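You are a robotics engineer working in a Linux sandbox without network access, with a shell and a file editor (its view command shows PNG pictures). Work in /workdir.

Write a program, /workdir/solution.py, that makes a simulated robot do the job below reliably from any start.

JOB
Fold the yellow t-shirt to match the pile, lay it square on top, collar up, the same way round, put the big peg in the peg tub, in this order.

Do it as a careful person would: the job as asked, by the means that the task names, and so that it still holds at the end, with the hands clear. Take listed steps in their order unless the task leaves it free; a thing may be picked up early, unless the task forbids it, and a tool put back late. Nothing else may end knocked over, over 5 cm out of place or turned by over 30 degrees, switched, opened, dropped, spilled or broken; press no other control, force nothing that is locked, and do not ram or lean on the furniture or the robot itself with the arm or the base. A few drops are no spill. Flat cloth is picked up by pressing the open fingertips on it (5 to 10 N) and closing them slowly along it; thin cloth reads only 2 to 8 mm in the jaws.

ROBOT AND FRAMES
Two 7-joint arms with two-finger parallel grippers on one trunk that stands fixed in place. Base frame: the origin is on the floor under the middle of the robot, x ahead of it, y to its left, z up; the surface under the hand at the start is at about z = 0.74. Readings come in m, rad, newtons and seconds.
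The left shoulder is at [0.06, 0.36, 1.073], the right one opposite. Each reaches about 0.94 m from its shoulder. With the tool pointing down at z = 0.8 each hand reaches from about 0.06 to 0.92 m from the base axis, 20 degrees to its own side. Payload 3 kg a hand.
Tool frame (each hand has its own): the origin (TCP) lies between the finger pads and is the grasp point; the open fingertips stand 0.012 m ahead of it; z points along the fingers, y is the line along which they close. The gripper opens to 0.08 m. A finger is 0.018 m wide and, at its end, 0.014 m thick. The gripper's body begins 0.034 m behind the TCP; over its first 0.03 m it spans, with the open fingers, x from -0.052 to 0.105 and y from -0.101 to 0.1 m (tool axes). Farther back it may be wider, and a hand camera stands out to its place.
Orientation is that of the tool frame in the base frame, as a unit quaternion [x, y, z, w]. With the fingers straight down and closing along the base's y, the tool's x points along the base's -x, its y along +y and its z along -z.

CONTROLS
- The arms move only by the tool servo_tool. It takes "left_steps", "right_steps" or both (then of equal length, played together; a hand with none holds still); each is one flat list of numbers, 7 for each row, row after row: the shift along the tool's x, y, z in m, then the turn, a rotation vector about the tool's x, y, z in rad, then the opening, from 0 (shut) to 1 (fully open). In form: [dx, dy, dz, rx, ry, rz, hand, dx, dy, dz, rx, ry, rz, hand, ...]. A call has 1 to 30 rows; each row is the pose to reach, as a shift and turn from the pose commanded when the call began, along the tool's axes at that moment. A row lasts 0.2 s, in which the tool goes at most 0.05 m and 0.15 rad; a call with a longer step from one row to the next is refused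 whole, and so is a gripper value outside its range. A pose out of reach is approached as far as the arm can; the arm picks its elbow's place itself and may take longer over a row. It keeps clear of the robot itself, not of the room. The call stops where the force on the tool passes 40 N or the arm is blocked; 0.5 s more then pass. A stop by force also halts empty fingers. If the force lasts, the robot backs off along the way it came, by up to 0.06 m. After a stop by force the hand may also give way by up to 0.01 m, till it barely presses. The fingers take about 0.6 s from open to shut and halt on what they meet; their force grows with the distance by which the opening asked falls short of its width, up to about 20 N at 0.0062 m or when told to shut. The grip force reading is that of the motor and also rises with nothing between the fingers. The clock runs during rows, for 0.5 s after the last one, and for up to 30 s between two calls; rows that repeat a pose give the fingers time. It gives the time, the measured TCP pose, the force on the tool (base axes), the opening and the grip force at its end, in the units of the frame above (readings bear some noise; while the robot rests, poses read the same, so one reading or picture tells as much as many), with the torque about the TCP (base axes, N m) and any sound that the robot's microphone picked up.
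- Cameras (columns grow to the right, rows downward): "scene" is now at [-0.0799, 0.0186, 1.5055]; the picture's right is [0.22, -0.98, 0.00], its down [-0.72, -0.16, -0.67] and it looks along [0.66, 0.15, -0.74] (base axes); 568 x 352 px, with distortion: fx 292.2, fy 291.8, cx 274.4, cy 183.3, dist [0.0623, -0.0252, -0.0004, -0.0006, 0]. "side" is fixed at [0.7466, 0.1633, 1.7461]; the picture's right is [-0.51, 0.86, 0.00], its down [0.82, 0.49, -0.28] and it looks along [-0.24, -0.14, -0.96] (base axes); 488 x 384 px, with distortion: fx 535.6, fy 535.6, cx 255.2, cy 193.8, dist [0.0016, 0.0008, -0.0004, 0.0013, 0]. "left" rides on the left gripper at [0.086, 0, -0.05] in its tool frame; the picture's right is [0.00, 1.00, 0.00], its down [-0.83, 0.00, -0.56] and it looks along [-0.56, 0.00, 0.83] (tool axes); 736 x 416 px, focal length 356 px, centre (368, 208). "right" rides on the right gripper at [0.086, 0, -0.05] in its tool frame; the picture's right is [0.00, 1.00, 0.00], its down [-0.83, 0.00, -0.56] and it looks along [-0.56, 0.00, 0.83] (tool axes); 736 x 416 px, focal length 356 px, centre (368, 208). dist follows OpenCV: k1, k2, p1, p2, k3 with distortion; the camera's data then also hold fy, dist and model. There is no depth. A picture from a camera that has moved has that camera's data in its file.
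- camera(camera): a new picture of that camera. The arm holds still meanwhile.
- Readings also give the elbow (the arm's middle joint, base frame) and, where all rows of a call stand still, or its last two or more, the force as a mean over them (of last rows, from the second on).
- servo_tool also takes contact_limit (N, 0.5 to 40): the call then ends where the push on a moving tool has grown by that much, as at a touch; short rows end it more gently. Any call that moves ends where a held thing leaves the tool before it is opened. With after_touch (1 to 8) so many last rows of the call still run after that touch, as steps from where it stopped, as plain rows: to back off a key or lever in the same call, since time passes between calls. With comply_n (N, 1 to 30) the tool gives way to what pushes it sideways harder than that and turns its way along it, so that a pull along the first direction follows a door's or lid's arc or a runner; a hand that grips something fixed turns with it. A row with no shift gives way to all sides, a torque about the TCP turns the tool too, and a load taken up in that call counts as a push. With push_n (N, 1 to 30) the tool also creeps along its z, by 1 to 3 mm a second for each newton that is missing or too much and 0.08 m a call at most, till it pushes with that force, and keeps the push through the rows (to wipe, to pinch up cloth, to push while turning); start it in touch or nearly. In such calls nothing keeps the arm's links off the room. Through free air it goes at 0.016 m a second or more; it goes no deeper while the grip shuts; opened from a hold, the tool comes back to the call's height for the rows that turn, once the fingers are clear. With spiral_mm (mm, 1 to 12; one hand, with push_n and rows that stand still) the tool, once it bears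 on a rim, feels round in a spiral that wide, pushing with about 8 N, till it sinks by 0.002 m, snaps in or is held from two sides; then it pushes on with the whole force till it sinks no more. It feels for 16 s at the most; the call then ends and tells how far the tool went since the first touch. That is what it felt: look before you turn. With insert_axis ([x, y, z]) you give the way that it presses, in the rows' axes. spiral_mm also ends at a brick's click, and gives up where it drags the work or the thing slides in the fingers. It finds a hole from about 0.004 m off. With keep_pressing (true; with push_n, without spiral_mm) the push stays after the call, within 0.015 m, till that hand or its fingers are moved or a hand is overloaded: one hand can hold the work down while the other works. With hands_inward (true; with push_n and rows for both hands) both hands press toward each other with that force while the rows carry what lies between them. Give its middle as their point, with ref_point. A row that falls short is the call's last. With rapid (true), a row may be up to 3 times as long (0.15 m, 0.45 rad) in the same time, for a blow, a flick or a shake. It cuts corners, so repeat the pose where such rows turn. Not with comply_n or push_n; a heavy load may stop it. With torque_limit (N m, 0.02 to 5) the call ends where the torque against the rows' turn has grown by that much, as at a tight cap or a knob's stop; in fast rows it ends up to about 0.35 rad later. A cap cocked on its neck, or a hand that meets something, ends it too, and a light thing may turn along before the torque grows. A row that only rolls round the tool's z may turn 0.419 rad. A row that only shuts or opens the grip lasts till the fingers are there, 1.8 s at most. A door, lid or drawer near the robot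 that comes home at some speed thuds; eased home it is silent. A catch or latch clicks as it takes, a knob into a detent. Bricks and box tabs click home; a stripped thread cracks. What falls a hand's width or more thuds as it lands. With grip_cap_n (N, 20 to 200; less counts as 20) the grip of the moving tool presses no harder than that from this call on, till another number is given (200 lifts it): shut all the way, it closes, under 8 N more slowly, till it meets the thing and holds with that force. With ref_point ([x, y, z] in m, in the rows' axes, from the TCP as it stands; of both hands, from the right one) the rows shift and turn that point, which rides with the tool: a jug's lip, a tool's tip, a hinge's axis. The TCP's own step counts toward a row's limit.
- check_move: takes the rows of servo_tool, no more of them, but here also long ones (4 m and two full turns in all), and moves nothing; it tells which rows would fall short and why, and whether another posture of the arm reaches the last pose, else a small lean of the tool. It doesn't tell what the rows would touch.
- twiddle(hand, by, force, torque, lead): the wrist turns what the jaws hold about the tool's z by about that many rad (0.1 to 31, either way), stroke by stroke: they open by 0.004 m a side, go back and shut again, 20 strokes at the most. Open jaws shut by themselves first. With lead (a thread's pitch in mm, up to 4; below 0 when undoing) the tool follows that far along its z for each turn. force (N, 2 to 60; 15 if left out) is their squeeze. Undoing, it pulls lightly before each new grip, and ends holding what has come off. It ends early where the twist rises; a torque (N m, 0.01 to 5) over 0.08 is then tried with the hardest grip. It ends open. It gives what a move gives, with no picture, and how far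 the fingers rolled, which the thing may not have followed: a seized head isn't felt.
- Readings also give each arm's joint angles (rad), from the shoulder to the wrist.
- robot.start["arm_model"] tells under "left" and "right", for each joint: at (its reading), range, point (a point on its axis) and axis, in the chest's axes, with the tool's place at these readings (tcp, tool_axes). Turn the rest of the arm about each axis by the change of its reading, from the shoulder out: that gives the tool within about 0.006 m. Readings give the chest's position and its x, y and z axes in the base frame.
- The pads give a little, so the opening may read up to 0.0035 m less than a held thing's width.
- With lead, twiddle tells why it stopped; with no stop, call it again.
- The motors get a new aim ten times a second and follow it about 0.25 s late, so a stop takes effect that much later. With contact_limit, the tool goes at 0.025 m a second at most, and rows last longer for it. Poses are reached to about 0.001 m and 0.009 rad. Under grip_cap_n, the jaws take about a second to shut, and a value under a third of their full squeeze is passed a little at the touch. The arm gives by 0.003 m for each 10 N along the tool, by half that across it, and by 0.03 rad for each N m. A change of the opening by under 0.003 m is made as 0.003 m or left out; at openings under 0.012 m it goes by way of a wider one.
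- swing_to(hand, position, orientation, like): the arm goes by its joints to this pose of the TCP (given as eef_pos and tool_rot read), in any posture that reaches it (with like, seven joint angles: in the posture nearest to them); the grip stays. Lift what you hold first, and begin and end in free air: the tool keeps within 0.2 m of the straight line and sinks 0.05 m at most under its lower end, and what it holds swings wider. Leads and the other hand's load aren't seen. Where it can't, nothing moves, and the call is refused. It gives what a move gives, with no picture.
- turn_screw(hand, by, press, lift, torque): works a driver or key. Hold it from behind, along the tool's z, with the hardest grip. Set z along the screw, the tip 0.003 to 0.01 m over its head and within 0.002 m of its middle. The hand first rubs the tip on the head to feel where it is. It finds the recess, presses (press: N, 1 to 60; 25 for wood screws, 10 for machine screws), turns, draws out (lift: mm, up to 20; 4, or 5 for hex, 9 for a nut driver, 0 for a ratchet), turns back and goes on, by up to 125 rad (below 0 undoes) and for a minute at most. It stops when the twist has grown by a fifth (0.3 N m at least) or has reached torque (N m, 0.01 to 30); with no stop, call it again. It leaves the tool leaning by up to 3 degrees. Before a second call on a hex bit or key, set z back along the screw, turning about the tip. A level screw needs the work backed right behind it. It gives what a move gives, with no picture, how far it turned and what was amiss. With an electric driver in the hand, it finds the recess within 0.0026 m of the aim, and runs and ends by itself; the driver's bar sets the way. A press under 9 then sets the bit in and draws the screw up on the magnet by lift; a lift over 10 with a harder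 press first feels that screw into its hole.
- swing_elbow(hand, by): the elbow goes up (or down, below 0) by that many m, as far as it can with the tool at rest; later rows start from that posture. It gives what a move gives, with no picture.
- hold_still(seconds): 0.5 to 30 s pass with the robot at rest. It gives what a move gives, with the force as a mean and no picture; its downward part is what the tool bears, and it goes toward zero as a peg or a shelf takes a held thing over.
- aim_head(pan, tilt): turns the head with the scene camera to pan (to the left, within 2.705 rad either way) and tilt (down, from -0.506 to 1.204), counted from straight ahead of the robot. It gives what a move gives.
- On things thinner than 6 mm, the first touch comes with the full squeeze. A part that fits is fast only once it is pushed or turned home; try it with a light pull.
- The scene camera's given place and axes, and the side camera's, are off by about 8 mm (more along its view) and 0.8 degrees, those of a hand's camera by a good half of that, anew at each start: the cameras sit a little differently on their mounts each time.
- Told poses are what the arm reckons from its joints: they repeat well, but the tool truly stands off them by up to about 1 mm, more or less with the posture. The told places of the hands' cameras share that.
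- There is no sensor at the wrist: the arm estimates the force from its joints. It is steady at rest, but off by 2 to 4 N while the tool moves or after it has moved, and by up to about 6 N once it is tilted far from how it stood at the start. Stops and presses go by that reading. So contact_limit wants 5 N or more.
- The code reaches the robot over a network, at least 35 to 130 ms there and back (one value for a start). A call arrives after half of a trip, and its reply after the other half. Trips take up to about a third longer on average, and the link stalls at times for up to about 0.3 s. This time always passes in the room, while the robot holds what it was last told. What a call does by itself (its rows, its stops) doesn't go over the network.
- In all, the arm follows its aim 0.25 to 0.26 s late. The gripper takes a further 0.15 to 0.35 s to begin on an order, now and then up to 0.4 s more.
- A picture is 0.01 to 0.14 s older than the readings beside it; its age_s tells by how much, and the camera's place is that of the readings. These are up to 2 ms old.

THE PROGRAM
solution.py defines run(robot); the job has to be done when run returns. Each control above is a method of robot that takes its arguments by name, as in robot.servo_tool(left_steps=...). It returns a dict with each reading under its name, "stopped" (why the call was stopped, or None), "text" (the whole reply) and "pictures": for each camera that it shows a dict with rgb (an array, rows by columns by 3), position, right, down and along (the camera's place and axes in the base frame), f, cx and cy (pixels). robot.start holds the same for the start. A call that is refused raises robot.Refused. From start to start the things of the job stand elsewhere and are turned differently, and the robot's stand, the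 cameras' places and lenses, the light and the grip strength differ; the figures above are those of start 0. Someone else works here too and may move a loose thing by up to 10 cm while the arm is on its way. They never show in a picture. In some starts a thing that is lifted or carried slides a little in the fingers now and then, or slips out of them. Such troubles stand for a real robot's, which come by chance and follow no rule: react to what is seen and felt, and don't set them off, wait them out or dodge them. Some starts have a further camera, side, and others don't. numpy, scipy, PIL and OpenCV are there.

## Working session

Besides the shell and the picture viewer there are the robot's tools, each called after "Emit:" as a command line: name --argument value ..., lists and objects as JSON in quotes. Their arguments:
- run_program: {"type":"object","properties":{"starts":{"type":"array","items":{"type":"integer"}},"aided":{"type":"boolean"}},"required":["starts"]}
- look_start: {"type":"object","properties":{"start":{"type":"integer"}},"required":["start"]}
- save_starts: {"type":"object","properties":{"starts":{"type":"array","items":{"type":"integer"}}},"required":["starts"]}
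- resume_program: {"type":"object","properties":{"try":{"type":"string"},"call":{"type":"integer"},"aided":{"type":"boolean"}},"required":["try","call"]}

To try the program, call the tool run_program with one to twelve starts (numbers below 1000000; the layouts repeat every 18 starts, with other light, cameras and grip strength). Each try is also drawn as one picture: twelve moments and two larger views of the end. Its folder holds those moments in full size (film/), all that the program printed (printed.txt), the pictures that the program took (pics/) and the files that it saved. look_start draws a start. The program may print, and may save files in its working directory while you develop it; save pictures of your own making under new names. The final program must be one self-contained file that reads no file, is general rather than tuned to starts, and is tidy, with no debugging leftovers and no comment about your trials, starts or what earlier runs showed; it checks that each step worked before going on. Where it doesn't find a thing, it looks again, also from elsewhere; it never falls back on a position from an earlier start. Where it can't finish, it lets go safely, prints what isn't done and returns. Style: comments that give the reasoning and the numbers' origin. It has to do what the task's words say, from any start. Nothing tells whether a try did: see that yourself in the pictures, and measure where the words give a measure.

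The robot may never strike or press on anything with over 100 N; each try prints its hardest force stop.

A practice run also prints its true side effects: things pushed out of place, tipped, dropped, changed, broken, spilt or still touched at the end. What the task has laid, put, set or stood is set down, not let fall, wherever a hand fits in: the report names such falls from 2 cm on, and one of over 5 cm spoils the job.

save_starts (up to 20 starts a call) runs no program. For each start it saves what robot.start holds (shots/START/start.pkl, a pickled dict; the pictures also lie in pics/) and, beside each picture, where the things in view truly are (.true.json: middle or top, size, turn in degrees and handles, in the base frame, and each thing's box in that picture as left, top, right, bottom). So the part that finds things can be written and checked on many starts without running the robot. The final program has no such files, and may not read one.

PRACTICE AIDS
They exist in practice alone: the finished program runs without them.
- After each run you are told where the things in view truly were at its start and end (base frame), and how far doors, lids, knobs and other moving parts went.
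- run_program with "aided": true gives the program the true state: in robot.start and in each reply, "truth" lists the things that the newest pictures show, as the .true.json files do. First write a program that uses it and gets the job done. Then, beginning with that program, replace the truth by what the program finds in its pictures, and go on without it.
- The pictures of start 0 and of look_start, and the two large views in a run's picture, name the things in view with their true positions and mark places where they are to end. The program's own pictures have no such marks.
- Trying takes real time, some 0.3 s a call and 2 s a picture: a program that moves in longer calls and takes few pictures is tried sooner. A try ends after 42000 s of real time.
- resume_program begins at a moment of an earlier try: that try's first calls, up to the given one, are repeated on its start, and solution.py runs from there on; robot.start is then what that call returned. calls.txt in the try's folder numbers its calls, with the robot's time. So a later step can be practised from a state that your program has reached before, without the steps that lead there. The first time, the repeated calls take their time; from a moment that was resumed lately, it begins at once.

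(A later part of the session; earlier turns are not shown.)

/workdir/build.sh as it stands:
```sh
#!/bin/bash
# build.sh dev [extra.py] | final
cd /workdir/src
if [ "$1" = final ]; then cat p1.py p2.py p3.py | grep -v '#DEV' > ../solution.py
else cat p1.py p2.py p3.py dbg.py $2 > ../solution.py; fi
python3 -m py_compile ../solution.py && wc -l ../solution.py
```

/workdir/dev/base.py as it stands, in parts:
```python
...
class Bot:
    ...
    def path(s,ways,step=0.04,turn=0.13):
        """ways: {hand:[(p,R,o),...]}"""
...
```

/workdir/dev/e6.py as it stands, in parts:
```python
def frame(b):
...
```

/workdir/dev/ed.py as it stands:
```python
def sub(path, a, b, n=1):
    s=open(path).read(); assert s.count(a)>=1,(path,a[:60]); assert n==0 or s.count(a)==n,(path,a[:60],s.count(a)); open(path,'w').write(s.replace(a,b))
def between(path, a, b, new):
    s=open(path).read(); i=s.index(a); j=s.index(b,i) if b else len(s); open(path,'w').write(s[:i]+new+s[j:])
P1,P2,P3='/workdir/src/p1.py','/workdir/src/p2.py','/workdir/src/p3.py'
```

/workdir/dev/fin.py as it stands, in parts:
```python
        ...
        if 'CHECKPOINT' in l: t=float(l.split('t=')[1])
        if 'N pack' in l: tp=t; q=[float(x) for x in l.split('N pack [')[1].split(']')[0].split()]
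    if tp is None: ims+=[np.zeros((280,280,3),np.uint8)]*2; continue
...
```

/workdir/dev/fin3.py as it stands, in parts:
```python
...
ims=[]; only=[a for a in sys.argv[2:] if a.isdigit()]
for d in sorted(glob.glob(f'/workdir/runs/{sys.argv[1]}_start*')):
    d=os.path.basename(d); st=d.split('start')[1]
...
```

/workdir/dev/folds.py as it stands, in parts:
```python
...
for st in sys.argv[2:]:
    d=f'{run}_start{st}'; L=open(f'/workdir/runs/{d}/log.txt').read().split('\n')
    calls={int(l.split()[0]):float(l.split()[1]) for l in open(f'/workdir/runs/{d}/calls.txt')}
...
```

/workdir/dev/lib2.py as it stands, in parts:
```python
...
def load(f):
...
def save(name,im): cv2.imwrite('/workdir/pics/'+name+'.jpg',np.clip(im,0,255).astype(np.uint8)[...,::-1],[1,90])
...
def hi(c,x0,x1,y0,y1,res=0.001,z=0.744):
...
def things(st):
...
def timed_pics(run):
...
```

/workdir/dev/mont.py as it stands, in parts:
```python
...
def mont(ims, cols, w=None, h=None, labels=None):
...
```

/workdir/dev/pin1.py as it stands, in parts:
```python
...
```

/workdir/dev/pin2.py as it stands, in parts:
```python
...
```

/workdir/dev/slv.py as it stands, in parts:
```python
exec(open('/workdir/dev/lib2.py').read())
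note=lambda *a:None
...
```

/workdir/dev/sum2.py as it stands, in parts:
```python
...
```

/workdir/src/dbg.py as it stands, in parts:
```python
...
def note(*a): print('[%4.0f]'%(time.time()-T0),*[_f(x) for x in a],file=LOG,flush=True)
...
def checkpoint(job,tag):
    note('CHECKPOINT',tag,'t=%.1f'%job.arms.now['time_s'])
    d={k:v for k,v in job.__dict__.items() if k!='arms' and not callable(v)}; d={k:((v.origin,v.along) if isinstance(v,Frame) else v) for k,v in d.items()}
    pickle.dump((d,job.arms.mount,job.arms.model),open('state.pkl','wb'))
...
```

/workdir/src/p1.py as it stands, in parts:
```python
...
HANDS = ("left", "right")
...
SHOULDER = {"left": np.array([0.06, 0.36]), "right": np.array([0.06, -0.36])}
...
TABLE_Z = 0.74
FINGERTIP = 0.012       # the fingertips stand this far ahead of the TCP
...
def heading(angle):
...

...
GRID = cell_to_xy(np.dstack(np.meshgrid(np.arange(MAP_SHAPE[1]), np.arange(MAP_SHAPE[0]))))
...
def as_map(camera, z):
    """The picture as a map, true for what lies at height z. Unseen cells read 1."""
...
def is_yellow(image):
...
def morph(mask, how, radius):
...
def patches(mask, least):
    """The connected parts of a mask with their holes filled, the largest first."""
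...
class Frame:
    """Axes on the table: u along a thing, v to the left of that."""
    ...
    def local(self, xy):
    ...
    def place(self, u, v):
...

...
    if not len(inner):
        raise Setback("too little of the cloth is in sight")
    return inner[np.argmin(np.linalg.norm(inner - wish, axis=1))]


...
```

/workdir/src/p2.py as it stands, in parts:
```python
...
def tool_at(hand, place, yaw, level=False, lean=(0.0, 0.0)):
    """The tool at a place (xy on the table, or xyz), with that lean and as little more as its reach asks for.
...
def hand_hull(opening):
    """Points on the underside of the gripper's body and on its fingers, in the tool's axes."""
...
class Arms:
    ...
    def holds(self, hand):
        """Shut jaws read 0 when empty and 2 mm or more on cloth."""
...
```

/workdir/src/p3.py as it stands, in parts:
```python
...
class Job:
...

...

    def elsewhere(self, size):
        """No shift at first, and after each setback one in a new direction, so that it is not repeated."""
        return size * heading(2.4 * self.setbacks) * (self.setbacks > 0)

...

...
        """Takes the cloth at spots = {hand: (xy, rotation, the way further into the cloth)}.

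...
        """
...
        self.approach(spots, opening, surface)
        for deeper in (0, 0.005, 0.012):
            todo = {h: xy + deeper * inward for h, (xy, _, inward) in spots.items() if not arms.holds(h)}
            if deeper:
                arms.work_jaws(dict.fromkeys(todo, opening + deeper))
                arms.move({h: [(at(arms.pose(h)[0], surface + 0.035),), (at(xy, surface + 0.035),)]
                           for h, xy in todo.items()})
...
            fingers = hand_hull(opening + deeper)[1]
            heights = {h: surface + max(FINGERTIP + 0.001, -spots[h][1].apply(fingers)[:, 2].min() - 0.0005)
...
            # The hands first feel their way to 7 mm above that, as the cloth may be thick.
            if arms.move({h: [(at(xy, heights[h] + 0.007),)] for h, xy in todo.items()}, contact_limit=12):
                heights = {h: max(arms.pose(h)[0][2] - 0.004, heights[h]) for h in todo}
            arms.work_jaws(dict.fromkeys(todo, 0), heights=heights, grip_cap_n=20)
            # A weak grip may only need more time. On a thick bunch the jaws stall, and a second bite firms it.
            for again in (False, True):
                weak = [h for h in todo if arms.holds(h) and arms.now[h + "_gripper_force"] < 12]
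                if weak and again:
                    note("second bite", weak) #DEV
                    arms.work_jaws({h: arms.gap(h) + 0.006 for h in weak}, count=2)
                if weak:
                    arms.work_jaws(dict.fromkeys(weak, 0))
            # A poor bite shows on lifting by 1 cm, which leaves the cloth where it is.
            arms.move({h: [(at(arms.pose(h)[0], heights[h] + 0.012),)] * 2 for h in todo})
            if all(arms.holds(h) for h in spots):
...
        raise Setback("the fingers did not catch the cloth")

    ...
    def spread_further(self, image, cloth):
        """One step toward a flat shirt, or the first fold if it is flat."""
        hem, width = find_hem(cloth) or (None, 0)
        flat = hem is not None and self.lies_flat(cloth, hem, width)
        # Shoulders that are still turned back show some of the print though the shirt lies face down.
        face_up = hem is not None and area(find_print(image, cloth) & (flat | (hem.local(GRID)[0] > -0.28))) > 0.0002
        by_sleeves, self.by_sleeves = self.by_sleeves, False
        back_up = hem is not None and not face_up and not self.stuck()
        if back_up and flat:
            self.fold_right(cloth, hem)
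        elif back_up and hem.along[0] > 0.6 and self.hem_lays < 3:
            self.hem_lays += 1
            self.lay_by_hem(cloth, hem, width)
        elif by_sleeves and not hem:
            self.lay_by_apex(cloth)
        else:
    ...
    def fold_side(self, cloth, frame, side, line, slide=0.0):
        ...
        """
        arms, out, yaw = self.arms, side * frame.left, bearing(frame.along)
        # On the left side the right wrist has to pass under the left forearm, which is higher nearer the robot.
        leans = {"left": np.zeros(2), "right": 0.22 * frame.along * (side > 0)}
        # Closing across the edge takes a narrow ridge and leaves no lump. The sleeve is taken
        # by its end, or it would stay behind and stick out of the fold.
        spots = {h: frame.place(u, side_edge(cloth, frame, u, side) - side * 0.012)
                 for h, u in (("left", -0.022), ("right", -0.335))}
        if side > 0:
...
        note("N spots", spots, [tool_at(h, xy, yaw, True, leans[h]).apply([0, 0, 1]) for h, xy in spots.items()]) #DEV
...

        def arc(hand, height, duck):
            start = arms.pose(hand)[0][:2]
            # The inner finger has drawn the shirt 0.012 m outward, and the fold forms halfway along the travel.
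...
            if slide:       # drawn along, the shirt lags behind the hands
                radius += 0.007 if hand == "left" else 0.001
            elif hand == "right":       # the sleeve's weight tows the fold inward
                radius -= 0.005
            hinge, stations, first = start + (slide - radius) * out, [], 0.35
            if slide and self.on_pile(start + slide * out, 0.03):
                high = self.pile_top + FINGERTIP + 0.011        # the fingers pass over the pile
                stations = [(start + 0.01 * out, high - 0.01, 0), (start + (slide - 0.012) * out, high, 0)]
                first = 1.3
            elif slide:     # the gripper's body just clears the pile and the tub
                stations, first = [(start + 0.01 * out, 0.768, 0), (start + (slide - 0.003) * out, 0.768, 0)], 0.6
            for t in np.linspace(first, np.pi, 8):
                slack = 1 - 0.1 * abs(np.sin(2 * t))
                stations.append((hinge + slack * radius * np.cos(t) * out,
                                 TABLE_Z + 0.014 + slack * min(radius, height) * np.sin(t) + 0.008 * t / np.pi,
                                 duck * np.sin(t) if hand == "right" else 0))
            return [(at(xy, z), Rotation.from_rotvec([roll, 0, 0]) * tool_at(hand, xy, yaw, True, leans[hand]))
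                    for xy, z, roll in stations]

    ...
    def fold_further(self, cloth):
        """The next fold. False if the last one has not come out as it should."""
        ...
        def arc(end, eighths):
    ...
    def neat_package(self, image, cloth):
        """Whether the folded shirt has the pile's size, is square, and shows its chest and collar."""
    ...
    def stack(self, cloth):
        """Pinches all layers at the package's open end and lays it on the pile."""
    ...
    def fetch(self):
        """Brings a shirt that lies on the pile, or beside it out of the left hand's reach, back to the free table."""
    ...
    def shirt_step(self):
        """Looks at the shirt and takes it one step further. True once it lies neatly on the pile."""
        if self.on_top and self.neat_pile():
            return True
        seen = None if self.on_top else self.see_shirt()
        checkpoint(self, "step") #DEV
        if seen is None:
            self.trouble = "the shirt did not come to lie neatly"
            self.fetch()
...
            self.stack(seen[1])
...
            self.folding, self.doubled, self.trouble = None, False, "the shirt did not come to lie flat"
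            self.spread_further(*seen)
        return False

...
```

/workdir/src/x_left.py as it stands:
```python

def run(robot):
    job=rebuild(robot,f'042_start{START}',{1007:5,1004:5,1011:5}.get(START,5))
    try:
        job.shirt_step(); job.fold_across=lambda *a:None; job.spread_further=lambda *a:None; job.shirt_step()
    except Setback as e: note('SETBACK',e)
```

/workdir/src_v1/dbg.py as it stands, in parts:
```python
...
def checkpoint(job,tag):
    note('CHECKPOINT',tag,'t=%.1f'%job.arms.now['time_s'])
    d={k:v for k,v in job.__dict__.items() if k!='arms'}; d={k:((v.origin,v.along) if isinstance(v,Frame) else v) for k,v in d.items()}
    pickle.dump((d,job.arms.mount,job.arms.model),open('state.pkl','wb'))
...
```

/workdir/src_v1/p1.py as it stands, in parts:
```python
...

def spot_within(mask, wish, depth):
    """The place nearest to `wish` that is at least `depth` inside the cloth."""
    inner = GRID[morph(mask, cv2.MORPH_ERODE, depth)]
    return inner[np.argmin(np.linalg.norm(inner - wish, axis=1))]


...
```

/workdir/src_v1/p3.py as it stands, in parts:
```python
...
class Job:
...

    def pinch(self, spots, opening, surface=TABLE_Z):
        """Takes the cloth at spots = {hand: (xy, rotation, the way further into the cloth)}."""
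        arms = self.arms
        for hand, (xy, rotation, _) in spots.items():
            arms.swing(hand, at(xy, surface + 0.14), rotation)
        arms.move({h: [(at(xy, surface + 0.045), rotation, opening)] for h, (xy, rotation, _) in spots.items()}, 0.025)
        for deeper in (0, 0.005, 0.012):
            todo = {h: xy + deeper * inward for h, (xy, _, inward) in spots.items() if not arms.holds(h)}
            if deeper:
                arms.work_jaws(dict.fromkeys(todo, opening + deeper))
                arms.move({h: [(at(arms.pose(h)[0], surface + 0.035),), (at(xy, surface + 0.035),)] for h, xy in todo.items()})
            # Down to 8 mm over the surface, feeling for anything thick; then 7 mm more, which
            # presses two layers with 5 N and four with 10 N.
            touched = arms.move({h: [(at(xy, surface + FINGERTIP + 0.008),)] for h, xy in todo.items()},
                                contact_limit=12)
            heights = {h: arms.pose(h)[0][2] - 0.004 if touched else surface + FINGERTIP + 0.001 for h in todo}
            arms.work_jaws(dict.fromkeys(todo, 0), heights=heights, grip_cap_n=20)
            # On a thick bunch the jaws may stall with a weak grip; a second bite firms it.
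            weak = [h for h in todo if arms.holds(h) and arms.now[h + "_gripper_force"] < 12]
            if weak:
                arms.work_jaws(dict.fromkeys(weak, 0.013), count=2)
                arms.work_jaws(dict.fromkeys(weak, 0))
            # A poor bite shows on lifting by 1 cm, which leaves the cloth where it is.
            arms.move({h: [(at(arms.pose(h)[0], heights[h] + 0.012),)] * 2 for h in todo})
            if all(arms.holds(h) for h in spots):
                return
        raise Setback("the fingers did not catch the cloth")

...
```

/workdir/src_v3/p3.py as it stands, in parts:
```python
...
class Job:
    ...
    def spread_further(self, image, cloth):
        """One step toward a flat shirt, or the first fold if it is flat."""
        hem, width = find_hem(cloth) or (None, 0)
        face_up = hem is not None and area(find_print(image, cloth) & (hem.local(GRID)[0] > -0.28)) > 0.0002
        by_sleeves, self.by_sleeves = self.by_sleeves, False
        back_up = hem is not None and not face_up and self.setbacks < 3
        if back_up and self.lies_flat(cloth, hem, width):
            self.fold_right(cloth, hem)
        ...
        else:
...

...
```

```bash
cd /workdir; python3 - <<'E'
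exec(open('/workdir/dev/ed.py').read())
between(P3,'''            # Upright fingertips 1 mm over''','''            # The hands first feel their way''','''            # Fingertips 1 mm over the surface press two layers with 5 N and four with 10 N; each further mm adds 3 N.
            # The lowest corner of a leaning finger must not be driven far into the table.
            fingers = hand_hull(opening + deeper)[1]
            heights = {h: surface + max(FINGERTIP + 0.001, -spots[h][1].apply(fingers)[:, 2].min() - 0.0005)
                       - 0.002 * (h in firmer) - deeper / 8 for h in todo}
''')
sub(P3,'''    def pinch(self, spots, opening, surface=TABLE_Z):
        """Takes the cloth at spots = {hand: (xy, rotation, the way further into the cloth)}."""
        arms, self.peg_home = self.arms, None
''','''    def pinch(self, spots, opening, surface=TABLE_Z, firmer=()):
        """Takes the cloth at spots = {hand: (xy, rotation, the way further into the cloth)}.

        Gives how far each hand has drawn the cloth outward by bites that missed: a finger's travel for each.
        """
        arms, self.peg_home, drawn = self.arms, None, dict.fromkeys(spots, 0.0)
''')
sub(P3,'''            if all(arms.holds(h) for h in spots):
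                return
''','''            if all(arms.holds(h) for h in spots):
                return drawn
            drawn = {h: drawn[h] + (0 if arms.holds(h) else (opening + deeper) / 2) for h in spots}
''')
between(P3,'''        if side > 0:    # an edge slides''','''        def arc(hand, height, duck):''','''        if side > 0:
            # Leaning fingers touch only with an edge each. Unless both stand firmly on the cloth, it slides
            # under the outer one; past 0.80 m from the shoulder the hand would have to roll and lift that one.
            in_reach = np.linalg.norm(GRID - SHOULDER["right"], axis=-1) < 0.80
            spots["right"] = spot_within(cloth, spots["right"] + 0.008 * frame.along, 0.024, in_reach)
        note("N spots", spots, [tool_at(h, xy, yaw, True, leans[h]).apply([0, 0, 1]) for h, xy in spots.items()]) #DEV
        drawn = self.pinch({h: (xy, tool_at(h, xy, yaw, True, leans[h]), -out) for h, xy in spots.items()}, 0.028,
                           firmer=[h for h in HANDS if leans[h].any()])

''')
sub(P3,'''radius = side * (frame.local(start)[1] - line) - 0.012
''','''radius = side * (frame.local(start)[1] - line) - 0.012 - drawn[hand]
''')
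sub(P1,'''def spot_within(mask, wish, depth):
    """The place nearest to `wish` that is at least `depth` inside the cloth."""
    inner = GRID[morph(mask, cv2.MORPH_ERODE, depth)]
''','''def spot_within(mask, wish, depth, allowed=True):
    """The allowed place nearest to `wish` that is at least `depth` inside the cloth."""
    inner = GRID[morph(mask, cv2.MORPH_ERODE, depth) & allowed]
''')
sub(P3,'''        if seen is None:
            self.trouble = "the shirt did not come to lie neatly"
            self.fetch()
        elif self.doubled and self.neat_package(*seen):
            self.stack(seen[1])
        elif self.doubled or not (self.folding and self.fold_further(seen[1])):
''','''        if seen is None:
            self.trouble = "the shirt did not come to lie neatly"
            self.fetch()
        elif self.doubled and not self.stuck() and self.neat_package(*seen):
            self.stack(seen[1])
        elif self.doubled or self.stuck() or not (self.folding and self.fold_further(seen[1])):
''')
sub(P3,'''not face_up and self.setbacks < 3''','''not face_up and not self.stuck()''')
sub(P3,'''    def elsewhere(self, size):''','''    def stuck(self):
        """What has failed three times in a row would fail again: the shirt then has to be laid anew."""
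        return self.setbacks >= 3

    def elsewhere(self, size):''')
sub('/workdir/src/dbg.py',"if k!='arms'}","if k!='arms' and not callable(v)}")
E
./build.sh dev x_left.py; awk 'length>120 && !/#DEV/{print FILENAME":"FNR": "length}' src/p?.py
```

```text
1442 ../solution.py
```

Emit:
resume_program --try "042_start1007" --call 69 --aided true

```text
start 1007: the program ran to its end; ended at 189 s after 21 calls; force stops 0; side effects: none; picture: runs/045_start1007/film.png
truly, at the start (base frame, m): yellow t-shirt middle [0.627, 0.283, 0.762], its own corners (two of the hem, then the upper outer ends) [[0.572, 0.272, 0.743], [0.632, 0.288, 0.742], [0.645, 0.216, 0.741], [0.609, 0.405, 0.742]], the middle of its top edge [0.679, 0.308, 0.742], 22% lying open; big peg middle [0.811, -0.098, 0.748], turned -65.0 degrees; peg tub top [0.73, -0.32, 0.744], turned -90.0 degrees; folded yellow t-shirt middle [0.52, -0.155, 0.771], turned -88.0 degrees; folded yellow t-shirt middle [0.52, -0.162, 0.75], turned -90.0 degrees; peg tub middle [0.73, -0.32, 0.765], turned -90.0 degrees
truly, at the end (base frame, m): yellow t-shirt middle [0.582, 0.115, 0.747], its own corners (two of the hem, then the upper outer ends) [[0.802, 0.15, 0.768], [0.807, 0.069, 0.759], [0.484, 0.058, 0.77], [0.469, 0.148, 0.764]], the middle of its top edge [0.385, 0.124, 0.742], 55% lying open; big peg middle [0.811, -0.098, 0.748], turned -65.0 degrees; peg tub top [0.73, -0.32, 0.744], turned -90.0 degrees; folded yellow t-shirt middle [0.52, -0.155, 0.771], turned -88.0 degrees; folded yellow t-shirt middle [0.52, -0.162, 0.75], turned -90.0 degrees; peg tub middle [0.73, -0.32, 0.765], turned -90.0 degrees
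```

```bash
cd /workdir; d=$(ls -d runs/*_start1007 | tail -1); cut -c1-230 $d/log.txt | grep -v -E 'TRUTH|swing' | sed 's/q\[[^]]*\]|//g' | tail -n +6 | head -24
```

```text
[   3] widths [0.2587 0.2576 0.2740] collar -0.4381 -0.0030 0.0026 yaw -2.4026
[   3] N spots {'left': array([0.79200761, 0.24824087]), 'right': array([0.484, 0.318])} [[0.0000 0.0000 -1.0000] [0.2180 -0.0091 -0.9759]]
[   8]   move t=159.3 l [0.793 0.248 0.785] F[-1 -1  1] o28.2 g0  r [0.484 0.318 0.787] F[ 0  0 -1] o27.9 g0  
[  13]   move t=161.1 l [0.791 0.249 0.76 ] F[1 0 0] o28.2 g0  r [0.484 0.318 0.758] F[ 0  0 -1] o27.9 g0  
[  31]   move t=163.7 l [0.792 0.248 0.755] F[0 0 3] o5.0 g15  r [0.484 0.319 0.756] F[-1 -2  9] o2.2 g5  
[  42]   move t=165.3 l [0.792 0.248 0.755] F[0 0 3] o5.0 g16  r [0.484 0.319 0.756] F[0 0 8] o2.2 g5  
[  42] second bite [right]
[  58]   move t=168.0 l [0.792 0.248 0.755] F[0 0 3] o5.0 g15  r [0.484 0.319 0.756] F[ 2 -1  8] o8.4 g0  
[  72]   move t=170.0 l [0.792 0.248 0.755] F[0 0 3] o5.0 g15  r [0.484 0.319 0.757] F[2 2 7] o1.9 g11  
[  80]   move t=171.1 l [0.792 0.248 0.765] F[0 0 0] o5.0 g15  r [0.484 0.32  0.763] F[ 1  0 -1] o1.9 g11  
[ 110]   move t=174.8 l [0.788 0.153 0.762] F[ 0 -1  0] o5.0 g14  r [0.476 0.117 0.762] F[1 2 1] o1.9 g11  
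[ 127]   move t=176.7 l [0.788 0.153 0.762] F[ 1 -1 -1] o23.9 g0  r [0.476 0.117 0.761] F[0 1 1] o23.9 g0  
[ 136]   move t=178.1 l [0.787 0.14  0.807] F[ 0 -1  0] o23.9 g0  r [0.476 0.104 0.806] F[ 0  2 -1] o23.9 g0  
[ 137]   move t=180.5 l [0.787 0.141 0.95 ] F[-1 -1 -1] o23.9 g0  r [ 0.42 -0.06  0.88] F[-1  1 -1] o23.9 g0  
[ 137]   move t=182.1 l [0.787 0.141 0.95 ] F[ 1 -1  1] o23.9 g0  r [ 0.42 -0.06  0.9 ] F[-1  0  0] o79.7 g0  
[ 141]   move t=188.7 l [0.54 0.22 1.27] F[-1 -2  0] o79.7 g0  r [ 0.42 -0.45  1.05] F[0 0 0] o79.7 g0  
[ 142] CHECKPOINT step t=188.7
[ 142] widths [0.1865 0.1899 0.1906] collar -0.4429 0.0010 0.0025 yaw -2.3301
```

```bash
cd /workdir; cat src/x_cap.py; ./build.sh dev x_cap.py
```

```text
_step=Job.shirt_step
def _capped(self):
    if self.arms.now['time_s']>330 and not (self.doubled or self.on_top): note('SETBACK cap'); return True
    return _step(self)
Job.shirt_step=_capped
1442 ../solution.py
```

Emit:
run_program --starts '[629,630,631,632,633,636,637,640,641,644,647,634]' --aided true

```text
start 629: the program ran to its end; ended at 298 s after 143 calls; force stops 0; side effects: none; picture: runs/046_start629/film.png
truly, at the start (base frame, m): yellow t-shirt middle [0.627, 0.283, 0.762], its own corners (two of the hem, then the upper outer ends) [[0.572, 0.272, 0.743], [0.632, 0.288, 0.742], [0.645, 0.216, 0.741], [0.609, 0.405, 0.742]], the middle of its top edge [0.679, 0.308, 0.742], 22% lying open; big peg middle [0.811, -0.098, 0.748], turned -65.0 degrees; peg tub top [0.73, -0.32, 0.744], turned -90.0 degrees; folded yellow t-shirt middle [0.52, -0.155, 0.771], turned -88.0 degrees; folded yellow t-shirt middle [0.52, -0.162, 0.75], turned -90.0 degrees; peg tub middle [0.73, -0.32, 0.765], turned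 -90.0 degrees
truly, at the end (base frame, m): yellow t-shirt middle [0.521, -0.154, 0.795], its own corners (two of the hem, then the upper outer ends) [[0.602, -0.12, 0.796], [0.601, -0.187, 0.791], [0.547, -0.195, 0.79], [0.52, -0.092, 0.792]], the middle of its top edge [0.627, -0.152, 0.783], 26% lying open; big peg middle [0.73, -0.319, 0.752], turned -81.0 degrees; peg tub top [0.73, -0.32, 0.744], turned -90.0 degrees

start 630: the program ran to its end; ended at 404 s after 188 calls; force stops 0; side effects: none; picture: runs/046_start630/film.png
truly, at the start (base frame, m): yellow t-shirt middle [0.519, 0.344, 0.762], its own corners (two of the hem, then the upper outer ends) [[0.47, 0.318, 0.743], [0.523, 0.35, 0.742], [0.555, 0.284, 0.741], [0.47, 0.457, 0.742]], the middle of its top edge [0.563, 0.381, 0.742], 22% lying open; big peg middle [0.694, -0.053, 0.748], turned -11.0 degrees; peg tub top [0.65, -0.256, 0.744], turned 26.0 degrees; peg tub middle [0.65, -0.256, 0.765], turned 26.0 degrees; folded yellow t-shirt middle [0.411, -0.269, 0.771], turned -92.0 degrees; folded yellow t-shirt middle [0.409, -0.28, 0.75], turned -95.0 degrees
truly, at the end (base frame, m): yellow t-shirt middle [0.462, 0.182, 0.749], its own corners (two of the hem, then the upper outer ends) [[0.586, 0.075, 0.742], [0.385, -0.023, 0.742], [0.624, 0.117, 0.748], [0.496, 0.392, 0.747]], the middle of its top edge [0.494, 0.339, 0.751], 51% lying open; big peg middle [0.652, -0.255, 0.752], turned -6.0 degrees; peg tub top [0.65, -0.256, 0.744], turned 26.0 degrees

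start 631: the program ran to its end; ended at 390 s after 188 calls; force stops 0; side effects: none; picture: runs/046_start631/film.png
truly, at the start (base frame, m): yellow t-shirt middle [0.578, 0.22, 0.762], its own corners (two of the hem, then the upper outer ends) [[0.542, 0.178, 0.743], [0.579, 0.227, 0.742], [0.634, 0.178, 0.741], [0.49, 0.306, 0.741]], the middle of its top edge [0.605, 0.271, 0.742], 22% lying open; big peg middle [0.707, -0.155, 0.748], turned -16.0 degrees; peg tub top [0.68, -0.37, 0.744], turned -90.0 degrees; folded yellow t-shirt middle [0.459, -0.298, 0.771], turned -87.0 degrees; folded yellow t-shirt middle [0.46, -0.305, 0.75], turned -89.0 degrees; peg tub middle [0.68, -0.37, 0.765], turned -90.0 degrees
truly, at the end (base frame, m): yellow t-shirt middle [0.466, 0.182, 0.749], its own corners (two of the hem, then the upper outer ends) [[0.391, -0.052, 0.745], [0.596, 0.153, 0.762], [0.383, 0.414, 0.758], [0.571, 0.014, 0.741]], the middle of its top edge [0.561, 0.274, 0.743], 46% lying open; big peg middle [0.68, -0.369, 0.752], turned -34.0 degrees; peg tub top [0.68, -0.37, 0.744], turned -90.0 degrees

start 632: the program ran to its end; ended at 340 s after 158 calls; force stops 0; side effects: none; picture: runs/046_start632/film.png
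truly, at the start (base frame, m): yellow t-shirt middle [0.553, 0.213, 0.762], its own corners (two of the hem, then the upper outer ends) [[0.5, 0.195, 0.743], [0.557, 0.218, 0.742], [0.578, 0.147, 0.741], [0.522, 0.332, 0.742]], the middle of its top edge [0.602, 0.242, 0.742], 22% lying open; big peg middle [0.589, -0.121, 0.748], turned 52.0 degrees; peg tub top [0.68, -0.42, 0.744], turned -90.0 degrees; folded yellow t-shirt middle [0.467, -0.334, 0.771], turned -84.0 degrees; folded yellow t-shirt middle [0.469, -0.339, 0.75], turned -87.0 degrees; peg tub middle [0.68, -0.42, 0.765], turned -90.0 degrees
truly, at the end (base frame, m): yellow t-shirt middle [0.462, -0.334, 0.796], its own corners (two of the hem, then the upper outer ends) [[0.54, -0.298, 0.795], [0.552, -0.362, 0.794], [0.481, -0.384, 0.79], [0.48, -0.294, 0.79]], the middle of its top edge [0.56, -0.332, 0.783], 27% lying open; big peg middle [0.678, -0.418, 0.752], turned -22.0 degrees; peg tub top [0.68, -0.42, 0.744], turned -90.0 degrees

start 633: the program ran to its end; ended at 382 s after 187 calls; force stops 0; side effects: none; picture: runs/046_start633/film.png
truly, at the start (base frame, m): yellow t-shirt middle [0.387, 0.136, 0.762], its own corners (two of the hem, then the upper outer ends) [[0.332, 0.128, 0.743], [0.392, 0.14, 0.742], [0.4, 0.067, 0.741], [0.379, 0.259, 0.742]], the middle of its top edge [0.441, 0.156, 0.742], 22% lying open; big peg middle [0.76, -0.246, 0.748], turned -3.0 degrees; peg tub top [0.58, -0.47, 0.744], turned -90.0 degrees; folded yellow t-shirt middle [0.364, -0.337, 0.771], turned -88.0 degrees; folded yellow t-shirt middle [0.364, -0.345, 0.75], turned -91.0 degrees; peg tub middle [0.58, -0.47, 0.765], turned -90.0 degrees
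truly, at the end (base frame, m): yellow t-shirt middle [0.496, 0.199, 0.745], its own corners (two of the hem, then the upper outer ends) [[0.699, 0.036, 0.742], [0.702, 0.342, 0.752], [0.378, 0.406, 0.756], [0.396, -0.045, 0.747]], the middle of its top edge [0.479, 0.208, 0.747], 76% lying open; big peg middle [0.579, -0.469, 0.752], turned 120.0 degrees; peg tub top [0.58, -0.47, 0.744], turned -90.0 degrees

start 636: the program ran to its end; ended at 410 s after 199 calls; force stops 0; side effects: none; picture: runs/046_start636/film.png
truly, at the start (base frame, m): yellow t-shirt middle [0.501, 0.388, 0.762], its own corners (two of the hem, then the upper outer ends) [[0.452, 0.36, 0.743], [0.504, 0.394, 0.742], [0.539, 0.329, 0.741], [0.447, 0.499, 0.742]], the middle of its top edge [0.543, 0.427, 0.742], 22% lying open; big peg middle [0.761, 0.064, 0.748], turned -83.0 degrees; peg tub top [0.68, -0.27, 0.744], turned -90.0 degrees; folded yellow t-shirt middle [0.46, -0.225, 0.771], turned -85.0 degrees; folded yellow t-shirt middle [0.462, -0.23, 0.75], turned -88.0 degrees
truly, at the end (base frame, m): yellow t-shirt middle [0.464, 0.192, 0.76], its own corners (two of the hem, then the upper outer ends) [[0.519, 0.071, 0.743], [0.502, 0.027, 0.745], [0.463, 0.104, 0.745], [0.523, 0.302, 0.747]], the middle of its top edge [0.431, 0.286, 0.785], 37% lying open; big peg middle [0.681, -0.272, 0.752], turned 174.0 degrees; peg tub top [0.68, -0.27, 0.744], turned -90.0 degrees

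start 637: the program ran to its end; ended at 302 s after 148 calls; force stops 0; side effects: none; picture: runs/046_start637/film.png
truly, at the start (base frame, m): yellow t-shirt middle [0.594, 0.213, 0.762], its own corners (two of the hem, then the upper outer ends) [[0.54, 0.199, 0.743], [0.599, 0.219, 0.742], [0.616, 0.147, 0.741], [0.57, 0.334, 0.742]], the middle of its top edge [0.645, 0.241, 0.742], 22% lying open; big peg middle [0.65, -0.145, 0.748], turned -138.0 degrees; peg tub top [0.68, -0.37, 0.744], turned -90.0 degrees; folded yellow t-shirt middle [0.459, -0.281, 0.771], turned -94.0 degrees; peg tub middle [0.68, -0.37, 0.765], turned -90.0 degrees; folded yellow t-shirt middle [0.457, -0.294, 0.75], turned -97.0 degrees
truly, at the end (base frame, m): yellow t-shirt middle [0.45, -0.276, 0.796], its own corners (two of the hem, then the upper outer ends) [[0.532, -0.245, 0.794], [0.529, -0.313, 0.791], [0.455, -0.31, 0.793], [0.455, -0.233, 0.791]], the middle of its top edge [0.552, -0.282, 0.784], 26% lying open; big peg middle [0.681, -0.371, 0.752], turned 166.0 degrees; peg tub top [0.68, -0.37, 0.744], turned -90.0 degrees

start 640: the program ran to its end; ended at 345 s after 164 calls; force stops 0; side effects: none; picture: runs/046_start640/film.png
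truly, at the start (base frame, m): yellow t-shirt middle [0.501, 0.436, 0.762], its own corners (two of the hem, then the upper outer ends) [[0.452, 0.409, 0.743], [0.504, 0.442, 0.742], [0.538, 0.377, 0.741], [0.448, 0.547, 0.742]], the middle of its top edge [0.544, 0.474, 0.742], 22% lying open; big peg middle [0.619, -0.097, 0.748], turned -74.0 degrees; peg tub top [0.63, -0.22, 0.744], turned -90.0 degrees; folded yellow t-shirt middle [0.415, -0.152, 0.771], turned -91.0 degrees; folded yellow t-shirt middle [0.413, -0.161, 0.75], turned -93.0 degrees; peg tub middle [0.63, -0.22, 0.765], turned -90.0 degrees
truly, at the end (base frame, m): yellow t-shirt middle [0.41, -0.154, 0.794], its own corners (two of the hem, then the upper outer ends) [[0.487, -0.119, 0.79], [0.49, -0.2, 0.788], [0.415, -0.228, 0.79], [0.418, -0.122, 0.794]], the middle of its top edge [0.527, -0.161, 0.782], 29% lying open; big peg middle [0.632, -0.22, 0.752], turned -2.0 degrees; peg tub top [0.63, -0.22, 0.744], turned -90.0 degrees

start 641: the program ran to its end; ended at 295 s after 141 calls; force stops 0; side effects: none; picture: runs/046_start641/film.png
truly, at the start (base frame, m): yellow t-shirt middle [0.56, 0.16, 0.762], its own corners (two of the hem, then the upper outer ends) [[0.521, 0.12, 0.743], [0.562, 0.167, 0.742], [0.613, 0.114, 0.741], [0.478, 0.252, 0.742]], the middle of its top edge [0.591, 0.209, 0.742], 22% lying open; big peg middle [0.563, -0.169, 0.748], turned -4.0 degrees; peg tub top [0.63, -0.47, 0.744], turned -90.0 degrees; folded yellow t-shirt middle [0.403, -0.406, 0.771], turned -88.0 degrees; folded yellow t-shirt middle [0.402, -0.414, 0.75], turned -90.0 degrees; peg tub middle [0.63, -0.47, 0.765], turned -90.0 degrees
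truly, at the end (base frame, m): yellow t-shirt middle [0.391, -0.405, 0.795], its own corners (two of the hem, then the upper outer ends) [[0.474, -0.37, 0.8], [0.472, -0.431, 0.795], [0.401, -0.446, 0.8], [0.378, -0.317, 0.793]], the middle of its top edge [0.487, -0.409, 0.783], 27% lying open; big peg middle [0.633, -0.47, 0.752], turned 153.0 degrees; peg tub top [0.63, -0.47, 0.744], turned -90.0 degrees

start 644: the program ran to its end; ended at 389 s after 185 calls; force stops 0; side effects: none; picture: runs/046_start644/film.png
truly, at the start (base frame, m): yellow t-shirt middle [0.398, 0.307, 0.762], its own corners (two of the hem, then the upper outer ends) [[0.347, 0.284, 0.743], [0.402, 0.312, 0.742], [0.429, 0.244, 0.741], [0.356, 0.423, 0.742]], the middle of its top edge [0.444, 0.341, 0.742], 22% lying open; big peg middle [0.676, 0.022, 0.748], turned -56.0 degrees; peg tub top [0.58, -0.27, 0.744], turned -90.0 degrees; peg tub middle [0.58, -0.27, 0.765], turned -90.0 degrees; folded yellow t-shirt middle [0.367, -0.24, 0.771], turned -83.0 degrees; folded yellow t-shirt middle [0.369, -0.244, 0.75], turned -86.0 degrees
truly, at the end (base frame, m): yellow t-shirt middle [0.486, 0.157, 0.764], its own corners (two of the hem, then the upper outer ends) [[0.441, 0.083, 0.747], [0.445, 0.034, 0.742], [0.5, 0.108, 0.772], [0.5, 0.185, 0.744]], the middle of its top edge [0.494, 0.202, 0.756], 22% lying open; big peg middle [0.583, -0.269, 0.752], turned 174.0 degrees; peg tub top [0.58, -0.27, 0.744], turned -90.0 degrees

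start 647: the program ran to its end; ended at 396 s after 187 calls; force stops 0; side effects: none; picture: runs/046_start647/film.png
truly, at the start (base frame, m): yellow t-shirt middle [0.627, 0.283, 0.762], its own corners (two of the hem, then the upper outer ends) [[0.572, 0.272, 0.743], [0.632, 0.288, 0.742], [0.645, 0.216, 0.741], [0.609, 0.405, 0.742]], the middle of its top edge [0.679, 0.308, 0.742], 22% lying open; big peg middle [0.811, -0.098, 0.748], turned -65.0 degrees; peg tub top [0.73, -0.32, 0.744], turned -90.0 degrees; folded yellow t-shirt middle [0.52, -0.155, 0.771], turned -88.0 degrees; peg tub middle [0.73, -0.32, 0.765], turned -90.0 degrees; folded yellow t-shirt middle [0.52, -0.162, 0.75], turned -90.0 degrees
truly, at the end (base frame, m): yellow t-shirt middle [0.513, 0.225, 0.748], its own corners (two of the hem, then the upper outer ends) [[0.393, -0.033, 0.751], [0.614, 0.18, 0.772], [0.418, 0.42, 0.759], [0.676, 0.104, 0.743]], the middle of its top edge [0.621, 0.345, 0.742], 60% lying open; big peg middle [0.731, -0.32, 0.752], turned -81.0 degrees; peg tub top [0.731, -0.321, 0.744], turned -90.0 degrees

start 634: the program ran to its end; ended at 402 s after 195 calls; force stops 0; side effects: none; picture: runs/046_start634/film.png
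truly, at the start (base frame, m): yellow t-shirt middle [0.474, 0.211, 0.762], its own corners (two of the hem, then the upper outer ends) [[0.423, 0.189, 0.743], [0.479, 0.216, 0.742], [0.505, 0.147, 0.741], [0.435, 0.327, 0.742]], the middle of its top edge [0.522, 0.244, 0.742], 22% lying open; big peg middle [0.657, -0.204, 0.748], turned 100.0 degrees; peg tub top [0.68, -0.42, 0.744], turned -90.0 degrees; folded yellow t-shirt middle [0.46, -0.277, 0.771], turned -85.0 degrees; folded yellow t-shirt middle [0.462, -0.282, 0.75], turned -87.0 degrees; peg tub middle [0.68, -0.42, 0.765], turned -90.0 degrees
truly, at the end (base frame, m): yellow t-shirt middle [0.499, 0.212, 0.746], its own corners (two of the hem, then the upper outer ends) [[0.381, -0.046, 0.756], [0.591, 0.166, 0.753], [0.399, 0.418, 0.767], [0.675, 0.087, 0.744]], the middle of its top edge [0.613, 0.338, 0.742], 64% lying open; big peg middle [0.682, -0.42, 0.752], turned 109.0 degrees; peg tub top [0.68, -0.419, 0.744], turned -90.0 degrees
```

```bash
cd /workdir; python3 dev/sum2.py 046 2>&1 | cut -c1-250 | grep -v '^ *$'; python3 dev/pin1.py 46 | cut -c1-190; python3 dev/pin2.py 46
```

```text
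629 T | T | h | F | w(.248 .252 .275 c-.005) | w(.186 .186 .182 c.001) hem(.000 .000 [.002 .003]) | 
    @219 PACK 1.432 .218 .186 .933 print [-.014 -.001] collar [-.109 -.013 .001]
    PILE -.004 .006 .004 .002 print .025 -.003
630 T | T | h | F | w(.248 .253 .270 c.005) | w(.205 .195 .190 c.005) hem(-.000 .006 [.007 .006]) | 
    @234 PACK -.000 .212 .208 .916 print [-.024 .002] collar [-.107 -.015 .003]
    PILE -.001 -.004 .013 .018 print .007 -.004
    | | T !!@322 cap
631 T | T | | h | F | w(.238 .246 .268 c-.001) | w(.179 .179 .183 c.005) hem(-.000 .000 [.008 .009]) | 
    @244 PACK -1.548 .196 .200 .890 print [-.010 -.001] collar [-.105 .021 .003]
    | | T !!@312 cap
632 T | T | | h | F | w(.252 .250 .273 c-.011) | w(.178 .181 .184 c-.003) hem(.005 -.004 [.000 .003]) | 
    @247 PACK -2.726 .213 .185 .942 print [-.016 -.001] collar [-.109 .003 .002]
    PILE -.001 .003 .000 .003 print .019 -.005
633 T | T | h | F | w(.237 .244 .253 c-.003) | w(.175 .179 .175 c-.001) hem(.002 -.000 [.008 .003]) | 
    @213 PACK -3.110 .201 .181 .935 print [-.012 -.005] collar [-.104 -.001 .004]
    | | T | !!@320 cap
634 T | T | h | F | w(.248 .247 .266 c-.007) | w(.180 .180 .174 c-.005) hem(.002 .002 [.009 .006]) | 
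    @258 PACK -3.052 .199 .182 .946 print [-.006 -.004] collar [-.102 -.007 .002]
    | | T !!@324 cap
636 T | T | h | F | w(.252 .248 .261 c-.007) | w(.184 .185 .185 c-.007) hem(-.002 .001 [.009 .008]) | 
    @248 PACK -2.147 .219 .187 .931 print [-.016 -.001] collar [-.109 .009 .002]
    PILE .010 -.004 -.001 .035 print .025 .011
    | | T !!@329 cap
637 T | T | h | F | w(.251 .251 .272 c.001) | w(.188 .186 .178 c.001) hem(.000 .008 [.008 .006]) | 
    @217 PACK -5.389 .221 .186 .933 print [-.011 .007] collar [-.112 -.005 .001]
    PILE -.001 -.002 -.003 .010 print .018 .006
640 T | T | h | F | w(.259 .257 .276 c-.007) | w(.190 .190 .186 c-.003) hem(.004 .001 [.009 .006]) | 
    @256 PACK -3.814 .215 .192 .927 print [-.016 -.000] collar [-.108 .005 .001]
    PILE -.002 .008 .006 .014 print .026 -.002
641 T | T | h | F | w(.248 .253 .259 c.005) | w(.185 .194 .199 c.005) hem(-.000 -.000 [.004 .003]) | 
    @208 PACK -4.763 .217 .198 .918 print [-.017 -.006] collar [-.110 .013 .002]
    PILE .002 -.004 .004 .010 print .013 -.010
644 T | T | h | F | w(.253 .253 .264 c-.003) | w(.184 .185 .190 c.003) hem(.001 -.000 [.006 .007]) | 
    @262 PACK -2.632 .214 .190 .922 print [-.018 -.001] collar [-.107 .011 .002]
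    PILE .001 -.005 .002 .019 print .017 -.001
    | !!@307 cap
647 T | T | h | F | w(.253 .255 .273 c.005) | w(.199 .196 .192 c.005) hem(-.002 .020 [.004 -.000]) | 
    @229 PACK 4.514 .208 .205 .933 print [-.016 -.001] collar [-.108 -.007 .002]
    !!@229 'a move was stopped: stopped in row 9 (left hand): the held thing left the  | | | T !!@319 cap
046_start629 n 4 R at 0.493 0.312 0.785 | z17 F6 o3.5/2.9; z24 F0 o4.1/2.6;
046_start630 n 9 R at 0.468 0.294 0.785 | z17 F7 o2.4/0.0; z23 F-2 o2.4/0.0; z23 F-2 o2.4/33.0; z34 F-1 o2.4/33.0; z19 F-1 o2.4/33.0; z17 F8 o2.4/3.4; z22 F-4 o2.4/3.1;
046_start631 n 5 R at 0.477 0.302 0.786 | z16 F6 o4.4/3.0; z16 F6 o3.0/3.0; z24 F-2 o3.0/3.0;
046_start632 n 5 R at 0.466 0.303 0.787 | z16 F9 o10.4/2.1; z16 F9 o3.1/2.1; z22 F-2 o3.1/2.1;
046_start633 n 4 R at 0.475 0.28  0.787 | z16 F9 o2.7/3.2; z23 F3 o3.0/3.4;
046_start634 n 11 R at 0.471 0.304 0.786 | z16 F8 o4.5/2.9; z16 F8 o4.5/0.0; z22 F0 o4.5/0.0; z22 F0 o4.5/33.0; z36 F0 o4.5/33.0; z17 F0 o4.5/33.0; z16 F8 o4.5/10.9;
046_start636 n 4 R at 0.474 0.3   0.784 | z15 F8 o4.8/2.2; z23 F0 o4.1/2.2;
046_start637 n 9 R at 0.473 0.309 0.785 | z16 F8 o3.0/0.0; z22 F-1 o3.2/0.0; z23 F-1 o3.2/32.9; z36 F1 o3.2/32.9; z17 F3 o3.2/32.9; z16 F10 o3.2/3.2; z22 F0 o3.2/3.2;
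046_start640 n 9 R at 0.465 0.324 0.787 | z16 F9 o2.6/0.0; z24 F1 o2.4/0.0; z24 F1 o2.4/33.1; z35 F0 o2.4/33.1; z17 F1 o2.4/33.1; z16 F11 o2.4/3.4; z22 F0 o2.4/3.1;
046_start641 n 4 R at 0.474 0.254 0.786 | z17 F10 o3.6/2.0; z22 F0 o3.6/2.0;
046_start644 n 7 R at 0.474 0.304 0.786 | z16 F8 o3.2/2.2; z16 F7 o3.2/2.2; z16 F8 o3.2/7.9; z16 F8 o3.2/2.2; z23 F1 o2.9/2.2;
046_start647 n 4 R at 0.49  0.313 0.786 | z16 F6 o2.6/1.9; z23 F0 o2.6/1.9;
draw 18 L 0 R 0
hem 12 L 0 R 0
rightfold 12 L 0 R 0
leftfold 12 L 0 R 4
across 12 L 1 R 0
stack 8 L 0 R 0
other 15 L 0 R 0
```

```bash
cd /workdir; cat > dev/fin4.py <<'E'
exec(open('/workdir/dev/lib2.py').read())
# strip's shoulder end, package and pile for each start (fin4.py RUN [starts])
ims=[]; only=[a for a in sys.argv[2:] if a.isdigit()]
for d in sorted(glob.glob(f'/workdir/runs/{sys.argv[1]}_start*')):
    d=os.path.basename(d); st=d.split('start')[1]
    if only and st not in only: continue
    T=things(int(st))['folded yellow t-shirt']; p=T['c']; TP=timed_pics(d); near=lambda t:load(min(TP,key=lambda f:abs(f[0]-t))[1]); ts=tp=tl=None
    for l in open(f'/workdir/runs/{d}/log.txt'):
        if 'CHECKPOINT' in l: t=float(l.split('t=')[1])
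        if ' t=' in l: now=float(l.split(' t=')[1].split()[0])
        if 'widths [' in l and float(l.split('widths [')[1].split()[0])<0.225 and tp is None: ts=t
        if 'N pack' in l and tp is None: tp=t; q=[float(x) for x in l.split('N pack [')[1].split(']')[0].split()]
        if 'N pile' in l and tl is None: tl=now
    blank=np.zeros((280,280,3),np.uint8)
    if ts:
        c=near(ts); m=as_map(c,0.75); cl=max(patches(morph(is_yellow(m),cv2.MORPH_OPEN,0.004),0.01),key=area); G=GRID[cl]; x=G[:,0].min(); y=G[G[:,0]<x+.2][:,1].mean()
        im=hi(c,x-.02,x+.26,y-.14,y+.14,0.001,0.75).copy()
    else: im=blank.copy()
    cv2.putText(im,st,(3,16),0,0.6,(255,0,0),2); ims.append(im)
    ims.append(hi(near(tp),q[0]-.14,q[0]+.14,q[1]-.14,q[1]+.14,0.001,0.756).copy() if tp else blank)
    if tl is None: ims.append(blank); continue
    im=hi(near(tl),p[0]-0.14,p[0]+0.14,p[1]-0.14,p[1]+0.14,0.001,0.792).copy(); fr=Frame(p[:2],heading(np.radians(T['yaw']+90)))
    cv2.polylines(im,[np.array([((p[:2]+0.14-fr.place(a*.1145,b*.0945))/0.001)[::-1] for a,b in((1,1),(1,-1),(-1,-1),(-1,1))]).astype(int)],True,(255,255,255),1)
    ims.append(im)
save('a',mont(ims,6,240,240))
E
python3 dev/fin4.py 046
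```

```text
(no output)
```

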